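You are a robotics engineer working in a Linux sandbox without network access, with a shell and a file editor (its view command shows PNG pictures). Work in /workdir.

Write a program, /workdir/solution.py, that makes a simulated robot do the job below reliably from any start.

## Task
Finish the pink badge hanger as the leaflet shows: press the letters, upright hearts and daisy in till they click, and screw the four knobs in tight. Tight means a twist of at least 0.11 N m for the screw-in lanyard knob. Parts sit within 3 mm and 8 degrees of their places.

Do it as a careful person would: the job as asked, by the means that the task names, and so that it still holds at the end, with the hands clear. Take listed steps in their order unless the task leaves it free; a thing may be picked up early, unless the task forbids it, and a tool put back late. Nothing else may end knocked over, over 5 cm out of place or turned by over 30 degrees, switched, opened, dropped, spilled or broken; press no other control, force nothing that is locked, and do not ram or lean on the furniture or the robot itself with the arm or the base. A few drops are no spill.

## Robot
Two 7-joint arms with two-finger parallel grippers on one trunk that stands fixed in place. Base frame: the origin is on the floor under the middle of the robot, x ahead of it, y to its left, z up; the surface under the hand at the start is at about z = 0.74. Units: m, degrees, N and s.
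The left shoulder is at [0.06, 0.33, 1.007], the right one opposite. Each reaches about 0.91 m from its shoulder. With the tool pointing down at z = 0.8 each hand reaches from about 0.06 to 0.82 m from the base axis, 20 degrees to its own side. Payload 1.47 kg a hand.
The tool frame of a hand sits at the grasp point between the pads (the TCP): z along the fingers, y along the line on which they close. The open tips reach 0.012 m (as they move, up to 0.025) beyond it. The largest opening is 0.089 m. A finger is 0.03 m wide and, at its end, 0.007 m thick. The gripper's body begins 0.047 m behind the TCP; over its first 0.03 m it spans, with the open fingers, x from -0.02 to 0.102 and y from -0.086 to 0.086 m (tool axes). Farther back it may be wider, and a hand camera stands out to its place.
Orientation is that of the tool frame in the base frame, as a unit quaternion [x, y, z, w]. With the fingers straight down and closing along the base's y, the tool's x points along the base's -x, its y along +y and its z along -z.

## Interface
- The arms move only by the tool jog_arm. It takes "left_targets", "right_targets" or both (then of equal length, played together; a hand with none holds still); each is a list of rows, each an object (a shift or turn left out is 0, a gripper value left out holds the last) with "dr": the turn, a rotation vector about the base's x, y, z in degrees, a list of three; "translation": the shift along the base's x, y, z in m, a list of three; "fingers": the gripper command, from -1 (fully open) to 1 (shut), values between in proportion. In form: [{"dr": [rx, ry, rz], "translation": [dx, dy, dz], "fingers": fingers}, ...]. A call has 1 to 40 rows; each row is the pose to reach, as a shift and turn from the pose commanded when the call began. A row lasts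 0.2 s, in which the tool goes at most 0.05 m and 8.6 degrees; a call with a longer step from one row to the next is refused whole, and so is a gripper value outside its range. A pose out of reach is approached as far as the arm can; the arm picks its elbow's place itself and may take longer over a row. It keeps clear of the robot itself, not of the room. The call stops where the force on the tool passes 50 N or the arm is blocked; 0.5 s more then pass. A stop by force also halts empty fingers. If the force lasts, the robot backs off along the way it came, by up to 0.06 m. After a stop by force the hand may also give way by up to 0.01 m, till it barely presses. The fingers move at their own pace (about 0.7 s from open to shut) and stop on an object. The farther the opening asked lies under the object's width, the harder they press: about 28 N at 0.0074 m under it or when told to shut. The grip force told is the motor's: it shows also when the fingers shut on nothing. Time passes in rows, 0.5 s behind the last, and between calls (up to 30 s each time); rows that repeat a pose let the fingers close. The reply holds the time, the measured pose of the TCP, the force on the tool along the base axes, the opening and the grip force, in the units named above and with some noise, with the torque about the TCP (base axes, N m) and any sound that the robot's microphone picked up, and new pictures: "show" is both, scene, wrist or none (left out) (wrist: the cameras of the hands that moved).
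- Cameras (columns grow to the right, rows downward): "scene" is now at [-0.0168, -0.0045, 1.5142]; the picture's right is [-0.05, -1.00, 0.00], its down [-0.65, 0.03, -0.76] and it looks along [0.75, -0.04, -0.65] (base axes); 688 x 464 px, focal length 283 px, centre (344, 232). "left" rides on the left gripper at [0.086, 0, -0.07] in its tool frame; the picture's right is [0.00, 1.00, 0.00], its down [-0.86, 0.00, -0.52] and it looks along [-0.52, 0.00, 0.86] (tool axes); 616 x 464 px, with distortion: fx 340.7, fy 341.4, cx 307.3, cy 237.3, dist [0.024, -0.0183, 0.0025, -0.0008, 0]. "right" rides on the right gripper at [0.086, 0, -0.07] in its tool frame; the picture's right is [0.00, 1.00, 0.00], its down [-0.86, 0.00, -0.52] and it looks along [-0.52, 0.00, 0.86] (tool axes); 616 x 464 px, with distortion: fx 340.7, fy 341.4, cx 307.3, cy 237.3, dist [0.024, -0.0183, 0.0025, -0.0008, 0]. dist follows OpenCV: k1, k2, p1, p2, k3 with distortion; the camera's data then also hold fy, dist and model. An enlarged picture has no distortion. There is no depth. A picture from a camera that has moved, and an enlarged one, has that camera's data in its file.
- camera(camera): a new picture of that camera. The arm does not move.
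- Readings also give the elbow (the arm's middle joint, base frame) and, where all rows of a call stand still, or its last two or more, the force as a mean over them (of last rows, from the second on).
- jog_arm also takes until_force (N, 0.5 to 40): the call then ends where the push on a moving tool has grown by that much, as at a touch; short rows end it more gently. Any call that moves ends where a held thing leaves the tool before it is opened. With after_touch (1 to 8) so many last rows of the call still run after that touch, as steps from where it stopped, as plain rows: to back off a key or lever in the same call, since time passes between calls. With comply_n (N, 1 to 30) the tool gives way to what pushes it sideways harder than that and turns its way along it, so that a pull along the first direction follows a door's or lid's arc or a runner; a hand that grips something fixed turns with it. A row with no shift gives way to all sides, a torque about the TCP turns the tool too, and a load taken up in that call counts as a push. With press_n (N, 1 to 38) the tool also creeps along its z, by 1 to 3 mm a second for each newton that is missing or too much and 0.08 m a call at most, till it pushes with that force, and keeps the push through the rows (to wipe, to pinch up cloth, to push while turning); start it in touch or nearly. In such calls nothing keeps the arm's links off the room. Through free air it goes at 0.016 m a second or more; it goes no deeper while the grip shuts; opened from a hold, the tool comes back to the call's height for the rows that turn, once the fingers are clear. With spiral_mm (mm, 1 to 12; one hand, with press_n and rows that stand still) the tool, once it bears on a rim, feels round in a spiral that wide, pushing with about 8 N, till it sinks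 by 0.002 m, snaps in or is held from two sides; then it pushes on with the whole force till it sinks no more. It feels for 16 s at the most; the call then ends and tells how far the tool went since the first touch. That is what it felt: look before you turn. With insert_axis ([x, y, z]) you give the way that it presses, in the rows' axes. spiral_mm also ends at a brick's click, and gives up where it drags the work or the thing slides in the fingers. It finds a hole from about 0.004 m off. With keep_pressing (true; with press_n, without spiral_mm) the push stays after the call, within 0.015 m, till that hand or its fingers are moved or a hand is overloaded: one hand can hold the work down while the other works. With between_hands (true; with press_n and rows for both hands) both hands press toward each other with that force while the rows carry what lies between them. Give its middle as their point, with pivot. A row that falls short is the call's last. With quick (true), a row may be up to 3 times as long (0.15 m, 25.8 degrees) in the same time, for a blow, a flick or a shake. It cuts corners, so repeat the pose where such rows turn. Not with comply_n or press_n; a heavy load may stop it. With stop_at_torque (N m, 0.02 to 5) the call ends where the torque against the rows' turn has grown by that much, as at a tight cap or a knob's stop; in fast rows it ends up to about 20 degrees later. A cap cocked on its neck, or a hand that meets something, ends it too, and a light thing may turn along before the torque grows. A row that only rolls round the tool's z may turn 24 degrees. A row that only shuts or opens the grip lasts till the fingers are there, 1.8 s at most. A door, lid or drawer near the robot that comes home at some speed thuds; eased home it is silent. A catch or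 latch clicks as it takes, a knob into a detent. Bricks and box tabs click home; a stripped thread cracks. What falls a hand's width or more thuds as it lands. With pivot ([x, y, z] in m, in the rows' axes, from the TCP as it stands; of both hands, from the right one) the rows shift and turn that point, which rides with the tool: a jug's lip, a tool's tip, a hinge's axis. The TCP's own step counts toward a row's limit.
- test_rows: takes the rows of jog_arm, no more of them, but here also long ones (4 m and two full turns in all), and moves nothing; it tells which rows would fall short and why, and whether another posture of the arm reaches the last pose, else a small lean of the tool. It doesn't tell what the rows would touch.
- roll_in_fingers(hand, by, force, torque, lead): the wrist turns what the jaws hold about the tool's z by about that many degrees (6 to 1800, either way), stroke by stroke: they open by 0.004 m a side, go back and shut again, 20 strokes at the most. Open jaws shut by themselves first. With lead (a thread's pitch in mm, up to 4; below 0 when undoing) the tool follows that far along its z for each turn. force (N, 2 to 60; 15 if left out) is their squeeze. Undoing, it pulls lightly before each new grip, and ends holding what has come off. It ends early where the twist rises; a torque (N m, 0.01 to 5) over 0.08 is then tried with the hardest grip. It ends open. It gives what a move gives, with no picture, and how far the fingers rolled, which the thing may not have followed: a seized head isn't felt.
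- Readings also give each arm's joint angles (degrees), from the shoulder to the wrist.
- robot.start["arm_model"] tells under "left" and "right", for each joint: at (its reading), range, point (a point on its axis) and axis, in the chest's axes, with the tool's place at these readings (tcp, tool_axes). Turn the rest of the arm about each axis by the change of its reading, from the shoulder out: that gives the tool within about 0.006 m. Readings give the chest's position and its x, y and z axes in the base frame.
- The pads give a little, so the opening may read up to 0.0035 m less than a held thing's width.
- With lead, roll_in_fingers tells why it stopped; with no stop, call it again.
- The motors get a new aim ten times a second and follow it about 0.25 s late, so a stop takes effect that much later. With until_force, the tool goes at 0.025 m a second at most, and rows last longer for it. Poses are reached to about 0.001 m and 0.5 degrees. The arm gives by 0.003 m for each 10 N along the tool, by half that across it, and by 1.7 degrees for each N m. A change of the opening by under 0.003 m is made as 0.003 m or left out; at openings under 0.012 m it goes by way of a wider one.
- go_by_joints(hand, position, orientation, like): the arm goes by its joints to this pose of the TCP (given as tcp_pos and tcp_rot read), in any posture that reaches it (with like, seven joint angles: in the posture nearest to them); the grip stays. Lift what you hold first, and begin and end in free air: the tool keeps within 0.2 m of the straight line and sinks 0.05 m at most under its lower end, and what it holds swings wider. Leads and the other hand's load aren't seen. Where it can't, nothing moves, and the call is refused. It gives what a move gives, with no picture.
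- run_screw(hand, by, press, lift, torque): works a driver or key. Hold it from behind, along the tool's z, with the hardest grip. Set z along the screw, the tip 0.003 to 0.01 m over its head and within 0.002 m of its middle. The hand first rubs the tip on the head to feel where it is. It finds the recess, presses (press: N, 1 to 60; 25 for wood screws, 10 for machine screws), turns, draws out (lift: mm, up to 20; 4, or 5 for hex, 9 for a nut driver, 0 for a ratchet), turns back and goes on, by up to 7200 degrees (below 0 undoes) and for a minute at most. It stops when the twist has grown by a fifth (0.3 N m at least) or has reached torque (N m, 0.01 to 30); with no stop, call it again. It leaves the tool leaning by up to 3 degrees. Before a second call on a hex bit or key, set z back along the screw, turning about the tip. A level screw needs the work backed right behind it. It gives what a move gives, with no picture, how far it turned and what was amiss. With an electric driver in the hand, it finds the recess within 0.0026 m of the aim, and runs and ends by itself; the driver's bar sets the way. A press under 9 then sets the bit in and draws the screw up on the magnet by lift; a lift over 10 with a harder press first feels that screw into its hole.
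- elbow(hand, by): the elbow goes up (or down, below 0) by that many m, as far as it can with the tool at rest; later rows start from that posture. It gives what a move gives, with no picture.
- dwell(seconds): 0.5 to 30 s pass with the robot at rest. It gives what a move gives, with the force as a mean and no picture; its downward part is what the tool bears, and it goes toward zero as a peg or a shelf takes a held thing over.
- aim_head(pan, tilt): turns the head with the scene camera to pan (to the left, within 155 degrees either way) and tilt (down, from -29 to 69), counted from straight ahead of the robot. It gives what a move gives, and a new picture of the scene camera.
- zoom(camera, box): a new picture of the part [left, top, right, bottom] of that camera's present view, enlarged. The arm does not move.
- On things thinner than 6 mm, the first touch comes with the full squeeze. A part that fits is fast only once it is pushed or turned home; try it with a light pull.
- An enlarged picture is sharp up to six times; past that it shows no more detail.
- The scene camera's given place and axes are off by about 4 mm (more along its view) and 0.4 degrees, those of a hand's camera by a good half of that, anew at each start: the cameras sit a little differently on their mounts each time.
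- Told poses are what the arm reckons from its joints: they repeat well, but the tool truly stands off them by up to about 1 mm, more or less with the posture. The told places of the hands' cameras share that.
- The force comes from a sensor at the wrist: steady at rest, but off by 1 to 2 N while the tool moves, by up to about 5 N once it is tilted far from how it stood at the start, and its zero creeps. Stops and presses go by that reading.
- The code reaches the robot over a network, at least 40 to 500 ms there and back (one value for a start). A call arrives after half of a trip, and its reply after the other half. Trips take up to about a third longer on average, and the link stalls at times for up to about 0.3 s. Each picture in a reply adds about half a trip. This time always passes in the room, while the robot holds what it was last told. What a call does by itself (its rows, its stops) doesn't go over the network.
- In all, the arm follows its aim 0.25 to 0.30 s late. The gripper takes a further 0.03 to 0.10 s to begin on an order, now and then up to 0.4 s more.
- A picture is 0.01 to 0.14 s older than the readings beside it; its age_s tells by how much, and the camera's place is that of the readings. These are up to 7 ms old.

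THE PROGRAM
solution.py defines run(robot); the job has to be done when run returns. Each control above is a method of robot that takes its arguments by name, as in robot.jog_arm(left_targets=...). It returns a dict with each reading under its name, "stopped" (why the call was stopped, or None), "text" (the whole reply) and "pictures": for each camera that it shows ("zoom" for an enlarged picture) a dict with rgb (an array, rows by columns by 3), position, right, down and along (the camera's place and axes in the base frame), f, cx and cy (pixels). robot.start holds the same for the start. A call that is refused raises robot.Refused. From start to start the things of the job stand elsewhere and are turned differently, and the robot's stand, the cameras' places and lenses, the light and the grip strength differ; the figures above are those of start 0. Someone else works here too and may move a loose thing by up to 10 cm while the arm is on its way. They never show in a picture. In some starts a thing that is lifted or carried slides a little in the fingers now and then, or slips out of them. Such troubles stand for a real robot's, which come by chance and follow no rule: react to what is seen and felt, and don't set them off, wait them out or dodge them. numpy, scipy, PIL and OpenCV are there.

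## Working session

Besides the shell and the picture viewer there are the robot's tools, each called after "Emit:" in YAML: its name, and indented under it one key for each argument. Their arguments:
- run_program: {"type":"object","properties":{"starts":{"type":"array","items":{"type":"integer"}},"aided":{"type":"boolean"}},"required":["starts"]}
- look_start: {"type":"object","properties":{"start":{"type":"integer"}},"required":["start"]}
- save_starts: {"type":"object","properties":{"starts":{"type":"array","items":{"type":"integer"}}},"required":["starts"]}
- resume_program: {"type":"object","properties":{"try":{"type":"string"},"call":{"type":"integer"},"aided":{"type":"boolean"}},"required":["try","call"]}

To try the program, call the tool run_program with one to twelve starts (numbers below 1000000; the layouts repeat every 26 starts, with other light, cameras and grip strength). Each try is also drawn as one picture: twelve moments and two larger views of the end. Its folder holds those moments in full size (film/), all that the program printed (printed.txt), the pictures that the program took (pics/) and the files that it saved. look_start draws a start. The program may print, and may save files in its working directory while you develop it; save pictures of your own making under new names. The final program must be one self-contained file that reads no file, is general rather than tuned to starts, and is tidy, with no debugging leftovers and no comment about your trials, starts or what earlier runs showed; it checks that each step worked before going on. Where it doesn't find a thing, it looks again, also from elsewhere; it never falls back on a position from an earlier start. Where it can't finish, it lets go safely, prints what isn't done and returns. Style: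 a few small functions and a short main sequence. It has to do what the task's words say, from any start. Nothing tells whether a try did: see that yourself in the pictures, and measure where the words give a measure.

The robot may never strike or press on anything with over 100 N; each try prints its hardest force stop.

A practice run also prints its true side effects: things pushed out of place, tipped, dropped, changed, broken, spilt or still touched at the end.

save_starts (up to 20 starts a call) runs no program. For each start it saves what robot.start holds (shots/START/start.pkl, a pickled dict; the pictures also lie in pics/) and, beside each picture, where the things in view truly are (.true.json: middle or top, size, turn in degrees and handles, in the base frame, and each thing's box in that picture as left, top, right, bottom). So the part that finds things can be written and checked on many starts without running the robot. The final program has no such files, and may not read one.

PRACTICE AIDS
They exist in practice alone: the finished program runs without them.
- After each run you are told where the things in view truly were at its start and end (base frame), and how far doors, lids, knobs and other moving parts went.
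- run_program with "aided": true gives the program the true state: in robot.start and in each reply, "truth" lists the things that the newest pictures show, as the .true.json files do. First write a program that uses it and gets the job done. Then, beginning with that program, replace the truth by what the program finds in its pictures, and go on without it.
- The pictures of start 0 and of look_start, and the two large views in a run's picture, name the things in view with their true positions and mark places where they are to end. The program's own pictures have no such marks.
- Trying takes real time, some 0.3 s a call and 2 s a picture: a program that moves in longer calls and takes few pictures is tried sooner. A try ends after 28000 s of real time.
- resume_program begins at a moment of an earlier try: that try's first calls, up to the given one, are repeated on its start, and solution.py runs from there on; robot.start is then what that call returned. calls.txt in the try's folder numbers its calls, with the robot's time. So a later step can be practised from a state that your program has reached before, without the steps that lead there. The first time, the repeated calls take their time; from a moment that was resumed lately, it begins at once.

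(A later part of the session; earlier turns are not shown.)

Emit:
run_program:
  starts: [0,25,5,22,3,13]

```text
start 0: the program ran to its end; ended at 1700 s after 754 calls; force stops 0; side effects: none; picture: runs/013_start0/film.png
truly, at the start (base frame, m): pegged letter b middle [0.74, 0.178, 0.757], turned -4.0 degrees; pegged letter a middle [0.527, -0.312, 0.763], turned 180.0 degrees; pegged letter d middle [0.61, -0.312, 0.763], turned 0.0 degrees; pegged letter g middle [0.448, 0.243, 0.76], turned -16.0 degrees; pegged letter e middle [0.758, 0.271, 0.757], turned 55.0 degrees; pegged letter s middle [0.435, -0.203, 0.751], turned 177.0 degrees; wooden heart middle [0.472, 0.347, 0.759], turned 176.0 degrees; wooden heart middle [0.72, -0.182, 0.759], turned -57.0 degrees; wooden daisy middle [0.744, 0.087, 0.76], turned -134.0 degrees; screw-in lanyard knob middle [0.681, 0.163, 0.76], turned -34.0 degrees; screw-in lanyard knob middle [0.72, -0.264, 0.76], turned 84.0 degrees; screw-in lanyard knob middle [0.766, 0.01, 0.755], turned -9.0 degrees; screw-in lanyard knob middle [0.466, -0.354, 0.76], turned -114.0 degrees; drilled pink plaque middle [0.557, -0.025, 0.759], turned -90.0 degrees; badge hanger work board middle [0.602, -0.025, 0.75], turned -90.0 degrees
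truly, at the end (base frame, m): pegged letter b middle [0.584, 0.103, 0.77], turned -90.0 degrees; pegged letter a middle [0.584, 0.051, 0.77], turned -90.0 degrees; pegged letter d middle [0.584, 0.001, 0.77], turned -90.0 degrees; pegged letter g middle [0.584, -0.051, 0.77], turned -90.0 degrees; pegged letter e middle [0.584, -0.101, 0.77], turned -90.0 degrees; pegged letter s middle [0.584, -0.153, 0.77], turned -90.0 degrees; wooden heart middle [0.584, 0.146, 0.77], turned -89.0 degrees; wooden heart middle [0.584, -0.198, 0.77], turned -90.0 degrees; wooden daisy middle [0.52, -0.026, 0.771], turned -135.0 degrees; screw-in lanyard knob middle [0.52, 0.114, 0.786], turned -149.0 degrees; screw-in lanyard knob middle [0.52, -0.091, 0.786], turned 163.0 degrees; screw-in lanyard knob middle [0.52, 0.039, 0.786], turned 157.0 degrees; screw-in lanyard knob middle [0.52, -0.166, 0.786], turned -105.0 degrees; fabric paint middle [0.474, 0.74, 0.831], turned -90.0 degrees; folded painted t-shirt middle [0.502, 0.745, 0.771], turned -89.0 degrees; folded painted t-shirt middle [0.494, 0.737, 0.75], turned -91.0 degrees
E: the left arm has no free way; looking again
heart: the right arm has no free way; looking again
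heart: the right arm has no free way; looking again
heart: the right arm has no free way; looking again
heart: no grip will do for the heart; looking again

start 25: the program ran to its end; ended at 1730 s after 770 calls; force stops 0; side effects: none; picture: runs/013_start25/film.png
truly, at the start (base frame, m): pegged letter b middle [0.768, 0.176, 0.753], turned 98.0 degrees; pegged letter a middle [0.701, -0.542, 0.753], turned 174.0 degrees; pegged letter d middle [0.755, -0.407, 0.751], turned 173.0 degrees; pegged letter g middle [0.527, 0.162, 0.763], turned 0.0 degrees; pegged letter e middle [0.441, 0.196, 0.754], turned -115.0 degrees; pegged letter s middle [0.548, -0.565, 0.751], turned 66.0 degrees; wooden heart middle [0.747, 0.257, 0.759], turned 112.0 degrees; wooden heart middle [0.481, -0.488, 0.759], turned 157.0 degrees; wooden daisy middle [0.678, 0.049, 0.76], turned 61.0 degrees; screw-in lanyard knob middle [0.765, -0.115, 0.755], turned 34.0 degrees; screw-in lanyard knob middle [0.706, 0.109, 0.76], turned -93.0 degrees; screw-in lanyard knob middle [0.743, -0.25, 0.76], turned 143.0 degrees; screw-in lanyard knob middle [0.367, -0.41, 0.751], turned -146.0 degrees; drilled pink plaque middle [0.557, -0.125, 0.759], turned -90.0 degrees; badge hanger work board middle [0.602, -0.125, 0.75], turned -90.0 degrees
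truly, at the end (base frame, m): pegged letter b middle [0.584, 0.003, 0.77], turned -90.0 degrees; pegged letter a middle [0.583, -0.05, 0.77], turned -90.0 degrees; pegged letter d middle [0.584, -0.099, 0.77], turned -90.0 degrees; pegged letter g middle [0.583, -0.152, 0.77], turned -90.0 degrees; pegged letter e middle [0.584, -0.201, 0.77], turned -90.0 degrees; pegged letter s middle [0.584, -0.254, 0.77], turned -90.0 degrees; wooden heart middle [0.583, 0.046, 0.77], turned -90.0 degrees; wooden heart middle [0.583, -0.298, 0.77], turned -91.0 degrees; wooden daisy middle [0.52, -0.127, 0.771], turned 90.0 degrees; screw-in lanyard knob middle [0.52, -0.062, 0.786], turned -118.0 degrees; screw-in lanyard knob middle [0.52, 0.013, 0.786], turned 81.0 degrees; screw-in lanyard knob middle [0.52, -0.192, 0.786], turned 178.0 degrees; screw-in lanyard knob middle [0.52, -0.267, 0.786], turned 172.0 degrees; fabric paint middle [0.474, 0.64, 0.831], turned -90.0 degrees; folded painted t-shirt middle [0.502, 0.645, 0.771], turned -89.0 degrees; folded painted t-shirt middle [0.494, 0.637, 0.75], turned -91.0 degrees
B: the left arm has no free way; looking again
B: the left arm has no free way; looking again

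start 5: the program crashed; ended at 2301 s after 1107 calls; force stops 0; side effects: none; picture: runs/013_start5/film.png
truly, at the start (base frame, m): pegged letter b middle [0.729, 0.235, 0.762], turned -174.0 degrees; pegged letter a middle [0.427, -0.311, 0.754], turned 79.0 degrees; pegged letter d middle [0.709, -0.174, 0.757], turned -95.0 degrees; pegged letter g middle [0.452, 0.256, 0.756], turned -125.0 degrees; pegged letter e middle [0.567, 0.339, 0.763], turned -90.0 degrees; pegged letter s middle [0.55, -0.463, 0.751], turned -38.0 degrees; wooden heart middle [0.68, 0.137, 0.759], turned 16.0 degrees; wooden heart middle [0.618, -0.439, 0.749], turned -8.0 degrees; wooden daisy middle [0.744, 0.32, 0.76], turned 112.0 degrees; screw-in lanyard knob middle [0.744, 0.144, 0.76], turned 62.0 degrees; screw-in lanyard knob middle [0.442, 0.058, 0.756], turned 140.0 degrees; screw-in lanyard knob middle [0.743, -0.003, 0.76], turned 151.0 degrees; screw-in lanyard knob middle [0.681, -0.261, 0.76], turned 68.0 degrees; drilled pink plaque middle [0.557, -0.025, 0.759], turned -90.0 degrees; badge hanger work board middle [0.602, -0.025, 0.75], turned -90.0 degrees
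truly, at the end (base frame, m): pegged letter b middle [0.584, 0.103, 0.77], turned -90.0 degrees; pegged letter d middle [0.584, 0.001, 0.77], turned -90.0 degrees; pegged letter g middle [0.584, -0.051, 0.77], turned -90.0 degrees; pegged letter e middle [0.584, -0.101, 0.77], turned -90.0 degrees; wooden heart middle [0.583, 0.146, 0.77], turned -89.0 degrees; wooden heart middle [0.347, -0.034, 0.749], turned 45.0 degrees; wooden daisy middle [0.52, -0.026, 0.771], turned 135.0 degrees; screw-in lanyard knob middle [0.744, 0.144, 0.76], turned 61.0 degrees; screw-in lanyard knob middle [0.52, 0.114, 0.786], turned -133.0 degrees; screw-in lanyard knob middle [0.52, 0.039, 0.786], turned -24.0 degrees; screw-in lanyard knob middle [0.344, 0.086, 0.751], turned 140.0 degrees; drilled pink plaque middle [0.556, -0.026, 0.759], turned -90.0 degrees; badge hanger work board middle [0.601, -0.025, 0.75], turned -90.0 degrees; fabric paint middle [0.474, 0.74, 0.831], turned -90.0 degrees; folded painted t-shirt middle [0.502, 0.745, 0.771], turned -89.0 degrees; folded painted t-shirt middle [0.494, 0.737, 0.75], turned -91.0 degrees
topped (right hand): the held thing left the tool; the commanded pose is now the measured one; looking again
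A: no grip will do for the A; looking again
A: no grip will do for the A; looking again
A: no grip will do for the A; looking again
A: no grip will do for the A; looking again
not done: A
not done: heart
Traceback (most recent call last):
  File "solution.py", line 1513, in run
    done = install(bench, place)
  File "solution.py", line 1491, in install
    move(bench, part, place, whim=2 * mishaps)
    ~~~~^^^^^^^^^^^^^^^^^^^^^^^^^^^^^^^^^^^^^^
  File "solution.py", line 1356, in move
    held, planned = pick(bench, part, hand, grip, width), Part(part.shape, inv(grip))
                    ~~~~^^^^^^^^^^^^^^^^^^^^^^^^^^^^^^^^
  File "solution.py", line 1278, in pick
    seen = reach_for(bench, part, hand, grip, width)
  File "solution.py", line 1259, in reach_for
    rig.travel(hand, over(part.pose @ grip, part, width))
    ~~~~~~~~~~^^^^^^^^^^^^^^^^^^^^^^^^^^^^^^^^^^^^^^^^^^^
  File "solution.py", line 874, in travel
    self.swing(hand, T)
    ~~~~~~~~~~^^^^^^^^^
  File "solution.py", line 899, in swing
    self.shift(hand, 0.03 * UP)
    ~~~~~~~~~~^^^^^^^^^^^^^^^^^
  File "solution.py", line 849, in shift
    return self.line(hand, shifted(self.tool(hand), by), step, **options)
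           ~~~~~~~~~^^^^^^^^^^^^^^^^^^^^^^^^^^^^^^^^^^^^^^^^^^^^^^^^^^^^^
  File "solution.py", line 845, in line
    return self.jog(hand, [{"translation": (shift * k / count).tolist(), "dr": (spin * k / count).tolist()}
           ~~~~~~~~^^^^^^^^^^^^^^^^^^^^^^^^^^^^^^^^^^^^^^^^^^^^^^^^^^^^^^^^^^^^^^^^^^^^^^^^^^^^^^^^^^^^^^^^
  File "solution.py", line 834, in jog
    return self.call("jog_arm", **{hand + "_targets": rows}, **options)
           ~~~~~~~~~^^^^^^^^^^^^^^^^^^^^^^^^^^^^^^^^^^^^^^^^^^^^^^^^^^^
  File "solution.py", line 816, in call
    trace(self, control, arguments)  # dev
    ~~~~~^^^^^^^^^^^^^^^^^^^^^^^^^^
  File "/workdir/dev/devlog.py", line 26, in trace
    if S['clock']>LIMIT: raise RuntimeError('dev time limit')
                         ^^^^^^^^^^^^^^^^^^^^^^^^^^^^^^^^^^^^
RuntimeError: dev time limit

start 22: the program crashed; ended at 2301 s after 1477 calls; force stops 1, the hardest at 50 N; side effects: badge peg2 is still touched; badge peg3 is still touched; picture: runs/013_start22/film.png
truly, at the start (base frame, m): pegged letter b middle [0.726, 0.084, 0.757], turned -47.0 degrees; pegged letter a middle [0.448, -0.398, 0.755], turned 89.0 degrees; pegged letter d middle [0.483, -0.533, 0.756], turned 72.0 degrees; pegged letter g middle [0.468, 0.193, 0.76], turned 53.0 degrees; pegged letter e middle [0.772, 0.216, 0.754], turned -74.0 degrees; pegged letter s middle [0.567, -0.487, 0.763], turned -90.0 degrees; wooden heart middle [0.749, -0.005, 0.759], turned -99.0 degrees; wooden daisy middle [0.532, 0.293, 0.756], turned 180.0 degrees; screw-in lanyard knob middle [0.754, -0.129, 0.758], turned 77.0 degrees; screw-in lanyard knob middle [0.375, 0.05, 0.751], turned 7.0 degrees; screw-in lanyard knob middle [0.676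, -0.341, 0.76], turned 118.0 degrees; screw-in lanyard knob middle [0.729, -0.218, 0.76], turned 32.0 degrees; drilled pink plaque middle [0.557, -0.125, 0.759], turned -90.0 degrees; badge hanger work board middle [0.602, -0.125, 0.75], turned -90.0 degrees
truly, at the end (base frame, m): pegged letter b middle [0.537, 0.062, 0.786], turned -136.0 degrees; pegged letter a middle [0.499, 0.026, 0.783], turned -136.0 degrees; pegged letter d middle [0.463, -0.009, 0.78], turned -136.0 degrees; pegged letter g middle [0.426, -0.045, 0.777], turned -136.0 degrees; pegged letter e middle [0.39, -0.079, 0.774], turned -136.0 degrees; pegged letter s middle [0.352, -0.116, 0.771], turned -136.0 degrees; wooden heart middle [0.567, 0.092, 0.788], turned -138.0 degrees; wooden heart middle [0.743, -0.501, 0.759], turned -174.0 degrees; wooden daisy middle [0.4, 0.019, 0.775], turned -1.0 degrees; screw-in lanyard knob middle [0.445, 0.064, 0.794], turned 88.0 degrees; screw-in lanyard knob middle [0.499, 0.116, 0.799], turned -122.0 degrees; screw-in lanyard knob middle [0.171, 0.286, 0.736], turned -143.0 degrees; screw-in lanyard knob middle [0.171, 0.127, 0.728], turned 124.0 degrees; fabric paint middle [0.474, 0.64, 0.831], turned -90.0 degrees; drilled pink plaque middle [0.426, -0.007, 0.765], turned -136.0 degrees; folded painted t-shirt middle [0.502, 0.645, 0.771], turned -89.0 degrees
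grip will do for the heart; looking again
heart: no grip will do for the heart; looking again
not done: heart
knob: no grip will do for the knob; looking again
knob: the right arm has no free way; looking again
knob: no grip will do for the knob; looking again
knob: the knob isn't where it was; looking again
knob: the right arm was stopped: stopped in row 3 (right hand): the force on the tool passed its limit at 50 N (the readings are from after the stop); the commanded pose is now the measured one; looking again
knob: the right arm was stopped: stopped (right hand): the held thing left the tool; the commanded pose is now the measured one; looking again
knob: the knob wouldn't go in; looking again
knob: the knob didn't come up; looking again
Traceback (most recent call last):
  File "solution.py", line 1513, in run
    done = install(bench, place)
  File "solution.py", line 1482, in install
    part = bench.find(place)
  File "solution.py", line 1222, in find
    searches.pop(0)()
    ~~~~~~~~~~~~~~~^^
  File "solution.py", line 1212, in sweep
    self.follow_up(self.spots(self.rig.view(hand), hand), 1)
    ~~~~~~~~~~~~~~^^^^^^^^^^^^^^^^^^^^^^^^^^^^^^^^^^^^^^^^^^
  File "solution.py", line 1207, in follow_up
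    self.inspect(family, point)
    ~~~~~~~~~~~~^^^^^^^^^^^^^^^
  File "solution.py", line 1170, in inspect
    hand = self.rig.look_at(SIDE, point, CLOSE_UP)
  File "solution.py", line 925, in look_at
    self.travel(hand, aims[hand][1])
    ~~~~~~~~~~~^^^^^^^^^^^^^^^^^^^^^
  File "solution.py", line 874, in travel
    self.swing(hand, T)
    ~~~~~~~~~~^^^^^^^^^
  File "solution.py", line 894, in swing
    stopped = self.go(hand, q) or (rise and self.line(hand, T))
              ~~~~~~~^^^^^^^^^
  File "solution.py", line 880, in go
    stopped = self.call("go_by_joints", hand=hand, position=T[:3, 3].tolist(), like=(q / DEG).tolist(),
  File "solution.py", line 816, in call
    trace(self, control, arguments)  # dev
    ~~~~~^^^^^^^^^^^^^^^^^^^^^^^^^^
  File "/workdir/dev/devlog.py", line 26, in trace
    if S['clock']>LIMIT: raise RuntimeError('dev time limit')
                         ^^^^^^^^^^^^^^^^^^^^^^^^^^^^^^^^^^^^
RuntimeError: dev time limit

start 3: the program ran to its end; ended at 2128 s after 917 calls; force stops 0; side effects: none; picture: runs/013_start3/film.png
truly, at the start (base frame, m): pegged letter b middle [0.737, 0.304, 0.762], turned -141.0 degrees; pegged letter a middle [0.729, -0.506, 0.754], turned 180.0 degrees; pegged letter d middle [0.707, -0.26, 0.757], turned 58.0 degrees; pegged letter g middle [0.454, 0.221, 0.756], turned 65.0 degrees; pegged letter e middle [0.608, 0.33, 0.757], turned -150.0 degrees; pegged letter s middle [0.483, -0.482, 0.755], turned -140.0 degrees; wooden heart middle [0.661, 0.02, 0.759], turned 82.0 degrees; wooden heart middle [0.465, -0.417, 0.762], turned 105.0 degrees; wooden daisy middle [0.76, 0.216, 0.76], turned 104.0 degrees; screw-in lanyard knob middle [0.748, 0.112, 0.76], turned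 132.0 degrees; screw-in lanyard knob middle [0.756, 0.025, 0.756], turned 59.0 degrees; screw-in lanyard knob middle [0.742, -0.038, 0.76], turned 28.0 degrees; screw-in lanyard knob middle [0.704, 0.076, 0.76], turned -108.0 degrees; drilled pink plaque middle [0.557, -0.075, 0.759], turned -90.0 degrees; badge hanger work board middle [0.602, -0.075, 0.75], turned -90.0 degrees; fabric paint middle [0.474, 0.69, 0.831], turned -90.0 degrees
truly, at the end (base frame, m): pegged letter b middle [0.584, 0.053, 0.77], turned -90.0 degrees; pegged letter a middle [0.729, -0.506, 0.754], turned 180.0 degrees; pegged letter d middle [0.584, -0.049, 0.77], turned -90.0 degrees; pegged letter g middle [0.584, -0.101, 0.77], turned -90.0 degrees; pegged letter e middle [0.584, -0.151, 0.77], turned -90.0 degrees; pegged letter s middle [0.584, -0.204, 0.77], turned -90.0 degrees; wooden heart middle [0.584, 0.096, 0.77], turned -90.0 degrees; wooden heart middle [0.584, -0.248, 0.77], turned -90.0 degrees; wooden daisy middle [0.52, -0.076, 0.771], turned 91.0 degrees; screw-in lanyard knob middle [0.52, -0.216, 0.786], turned 93.0 degrees; screw-in lanyard knob middle [0.52, -0.141, 0.786], turned 65.0 degrees; screw-in lanyard knob middle [0.52, -0.011, 0.786], turned -77.0 degrees; screw-in lanyard knob middle [0.52, 0.064, 0.786], turned 125.0 degrees; folded painted t-shirt middle [0.502, 0.695, 0.771], turned -89.0 degrees; folded painted t-shirt middle [0.494, 0.687, 0.75], turned -91.0 degrees
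A: no grip will do for the A; looking again
A: no grip will do for the A; looking again
A: no grip will do for the A; looking again
A: no grip will do for the A; looking again
A: no grip will do for the A; looking again
A: no grip will do for the A; looking again
A: no grip will do for the A; looking again
A: no grip will do for the A; looking again
A: no grip will do for the A; looking again
A: no grip will do for the A; looking again
A: no grip will do for the A; looking again
A: no grip will do for the A; looking again
A: no grip will do for the A; looking again
A: no grip will do for the A; looking again
A: no grip will do for the A; looking again
A: no grip will do for the A; looking again
not done: A

start 13: the program crashed; ended at 2313 s after 1327 calls; force stops 0; side effects: none; picture: runs/013_start13/film.png
truly, at the start (base frame, m): pegged letter b middle [0.612, 0.063, 0.763], turned -90.0 degrees; pegged letter a middle [0.527, -0.512, 0.763], turned 180.0 degrees; pegged letter g middle [0.762, 0.121, 0.754], turned -146.0 degrees; pegged letter e middle [0.447, -0.149, 0.751], turned 0.0 degrees; pegged letter s middle [0.459, -0.491, 0.76], turned -3.0 degrees; wooden heart middle [0.483, 0.147, 0.759], turned 125.0 degrees; wooden heart middle [0.576, -0.648, 0.749], turned -35.0 degrees; wooden daisy middle [0.732, -0.088, 0.76], turned -16.0 degrees; screw-in lanyard knob middle [0.675, -0.06, 0.76], turned -142.0 degrees; screw-in lanyard knob middle [0.397, -0.254, 0.751], turned -15.0 degrees; screw-in lanyard knob middle [0.675, -0.401, 0.76], turned -4.0 degrees; screw-in lanyard knob middle [0.74, -0.368, 0.76], turned -36.0 degrees; drilled pink plaque middle [0.557, -0.225, 0.759], turned -90.0 degrees; badge hanger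 work board middle [0.602, -0.225, 0.75], turned -90.0 degrees; fabric paint middle [0.474, 0.54, 0.831], turned -90.0 degrees
truly, at the end (base frame, m): pegged letter b middle [0.584, -0.097, 0.77], turned -90.0 degrees; pegged letter a middle [0.584, -0.149, 0.77], turned -90.0 degrees; pegged letter d middle [0.584, -0.199, 0.77], turned -90.0 degrees; pegged letter g middle [0.584, -0.251, 0.77], turned -90.0 degrees; pegged letter e middle [0.584, -0.301, 0.77], turned -89.0 degrees; pegged letter s middle [0.584, -0.353, 0.77], turned 90.0 degrees; wooden heart middle [0.483, 0.146, 0.759], turned 125.0 degrees; wooden heart middle [0.353, 0.001, 0.749], turned -45.0 degrees; wooden daisy middle [0.52, -0.226, 0.771], turned -45.0 degrees; screw-in lanyard knob middle [0.343, 0.113, 0.751], turned 166.0 degrees; screw-in lanyard knob middle [0.52, -0.086, 0.786], turned 78.0 degrees; screw-in lanyard knob middle [0.52, -0.161, 0.786], turned -90.0 degrees; screw-in lanyard knob middle [0.52, -0.291, 0.789], turned -115.0 degrees; drilled pink plaque middle [0.556, -0.226, 0.759], turned -90.0 degrees; badge hanger work board middle [0.602, -0.226, 0.75], turned -90.0 degrees; fabric paint middle [0.474, 0.54, 0.831], turned -90.0 degrees
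D: the right arm has no free way; looking again
G: the left arm has no free way; looking again
heart: the left arm has no free way; looking again
heart: the left arm has no free way; looking again
heart: the left arm has no free way; looking again
heart: the left arm has no free way; looking again
heart: the left arm has no free way; looking again
not done: heart
not done: heart
Traceback (most recent call last):
  File "solution.py", line 1513, in run
    done = install(bench, place)
  File "solution.py", line 1493, in install
    screw_home(bench, part, place)
    ~~~~~~~~~~^^^^^^^^^^^^^^^^^^^^
  File "solution.py", line 1432, in screw_home
    stopped = rig.call("roll_in_fingers", hand=hand, by=1440, lead=THREAD_PITCH / MM, torque=TIGHT)
  File "solution.py", line 816, in call
    trace(self, control, arguments)  # dev
    ~~~~~^^^^^^^^^^^^^^^^^^^^^^^^^^
  File "/workdir/dev/devlog.py", line 26, in trace
    if S['clock']>LIMIT: raise RuntimeError('dev time limit')
                         ^^^^^^^^^^^^^^^^^^^^^^^^^^^^^^^^^^^^
RuntimeError: dev time limit
```

```bash
cd /workdir; wc -l src/*.py; ls runs | tail -20
```

```text
   63 src/1_head.py
   55 src/2_outlines.py
  181 src/3_shapes.py
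  218 src/4_vision.py
  114 src/5_arm.py
  161 src/6_plan.py
  153 src/7_rig.py
   90 src/8_board.py
   41 src/9_survey.py
  151 src/9a_job.py
  213 src/9b_hands.py
   83 src/9c_main.py
 1523 total
007_start20
007_start22
007_start25
007_start3
007_start5
007_start8
008_start0
008_start5
009_start0
009_start25
010_start0
010_start25
011_start0
012_start0
013_start0
013_start13
013_start22
013_start25
013_start3
013_start5
```

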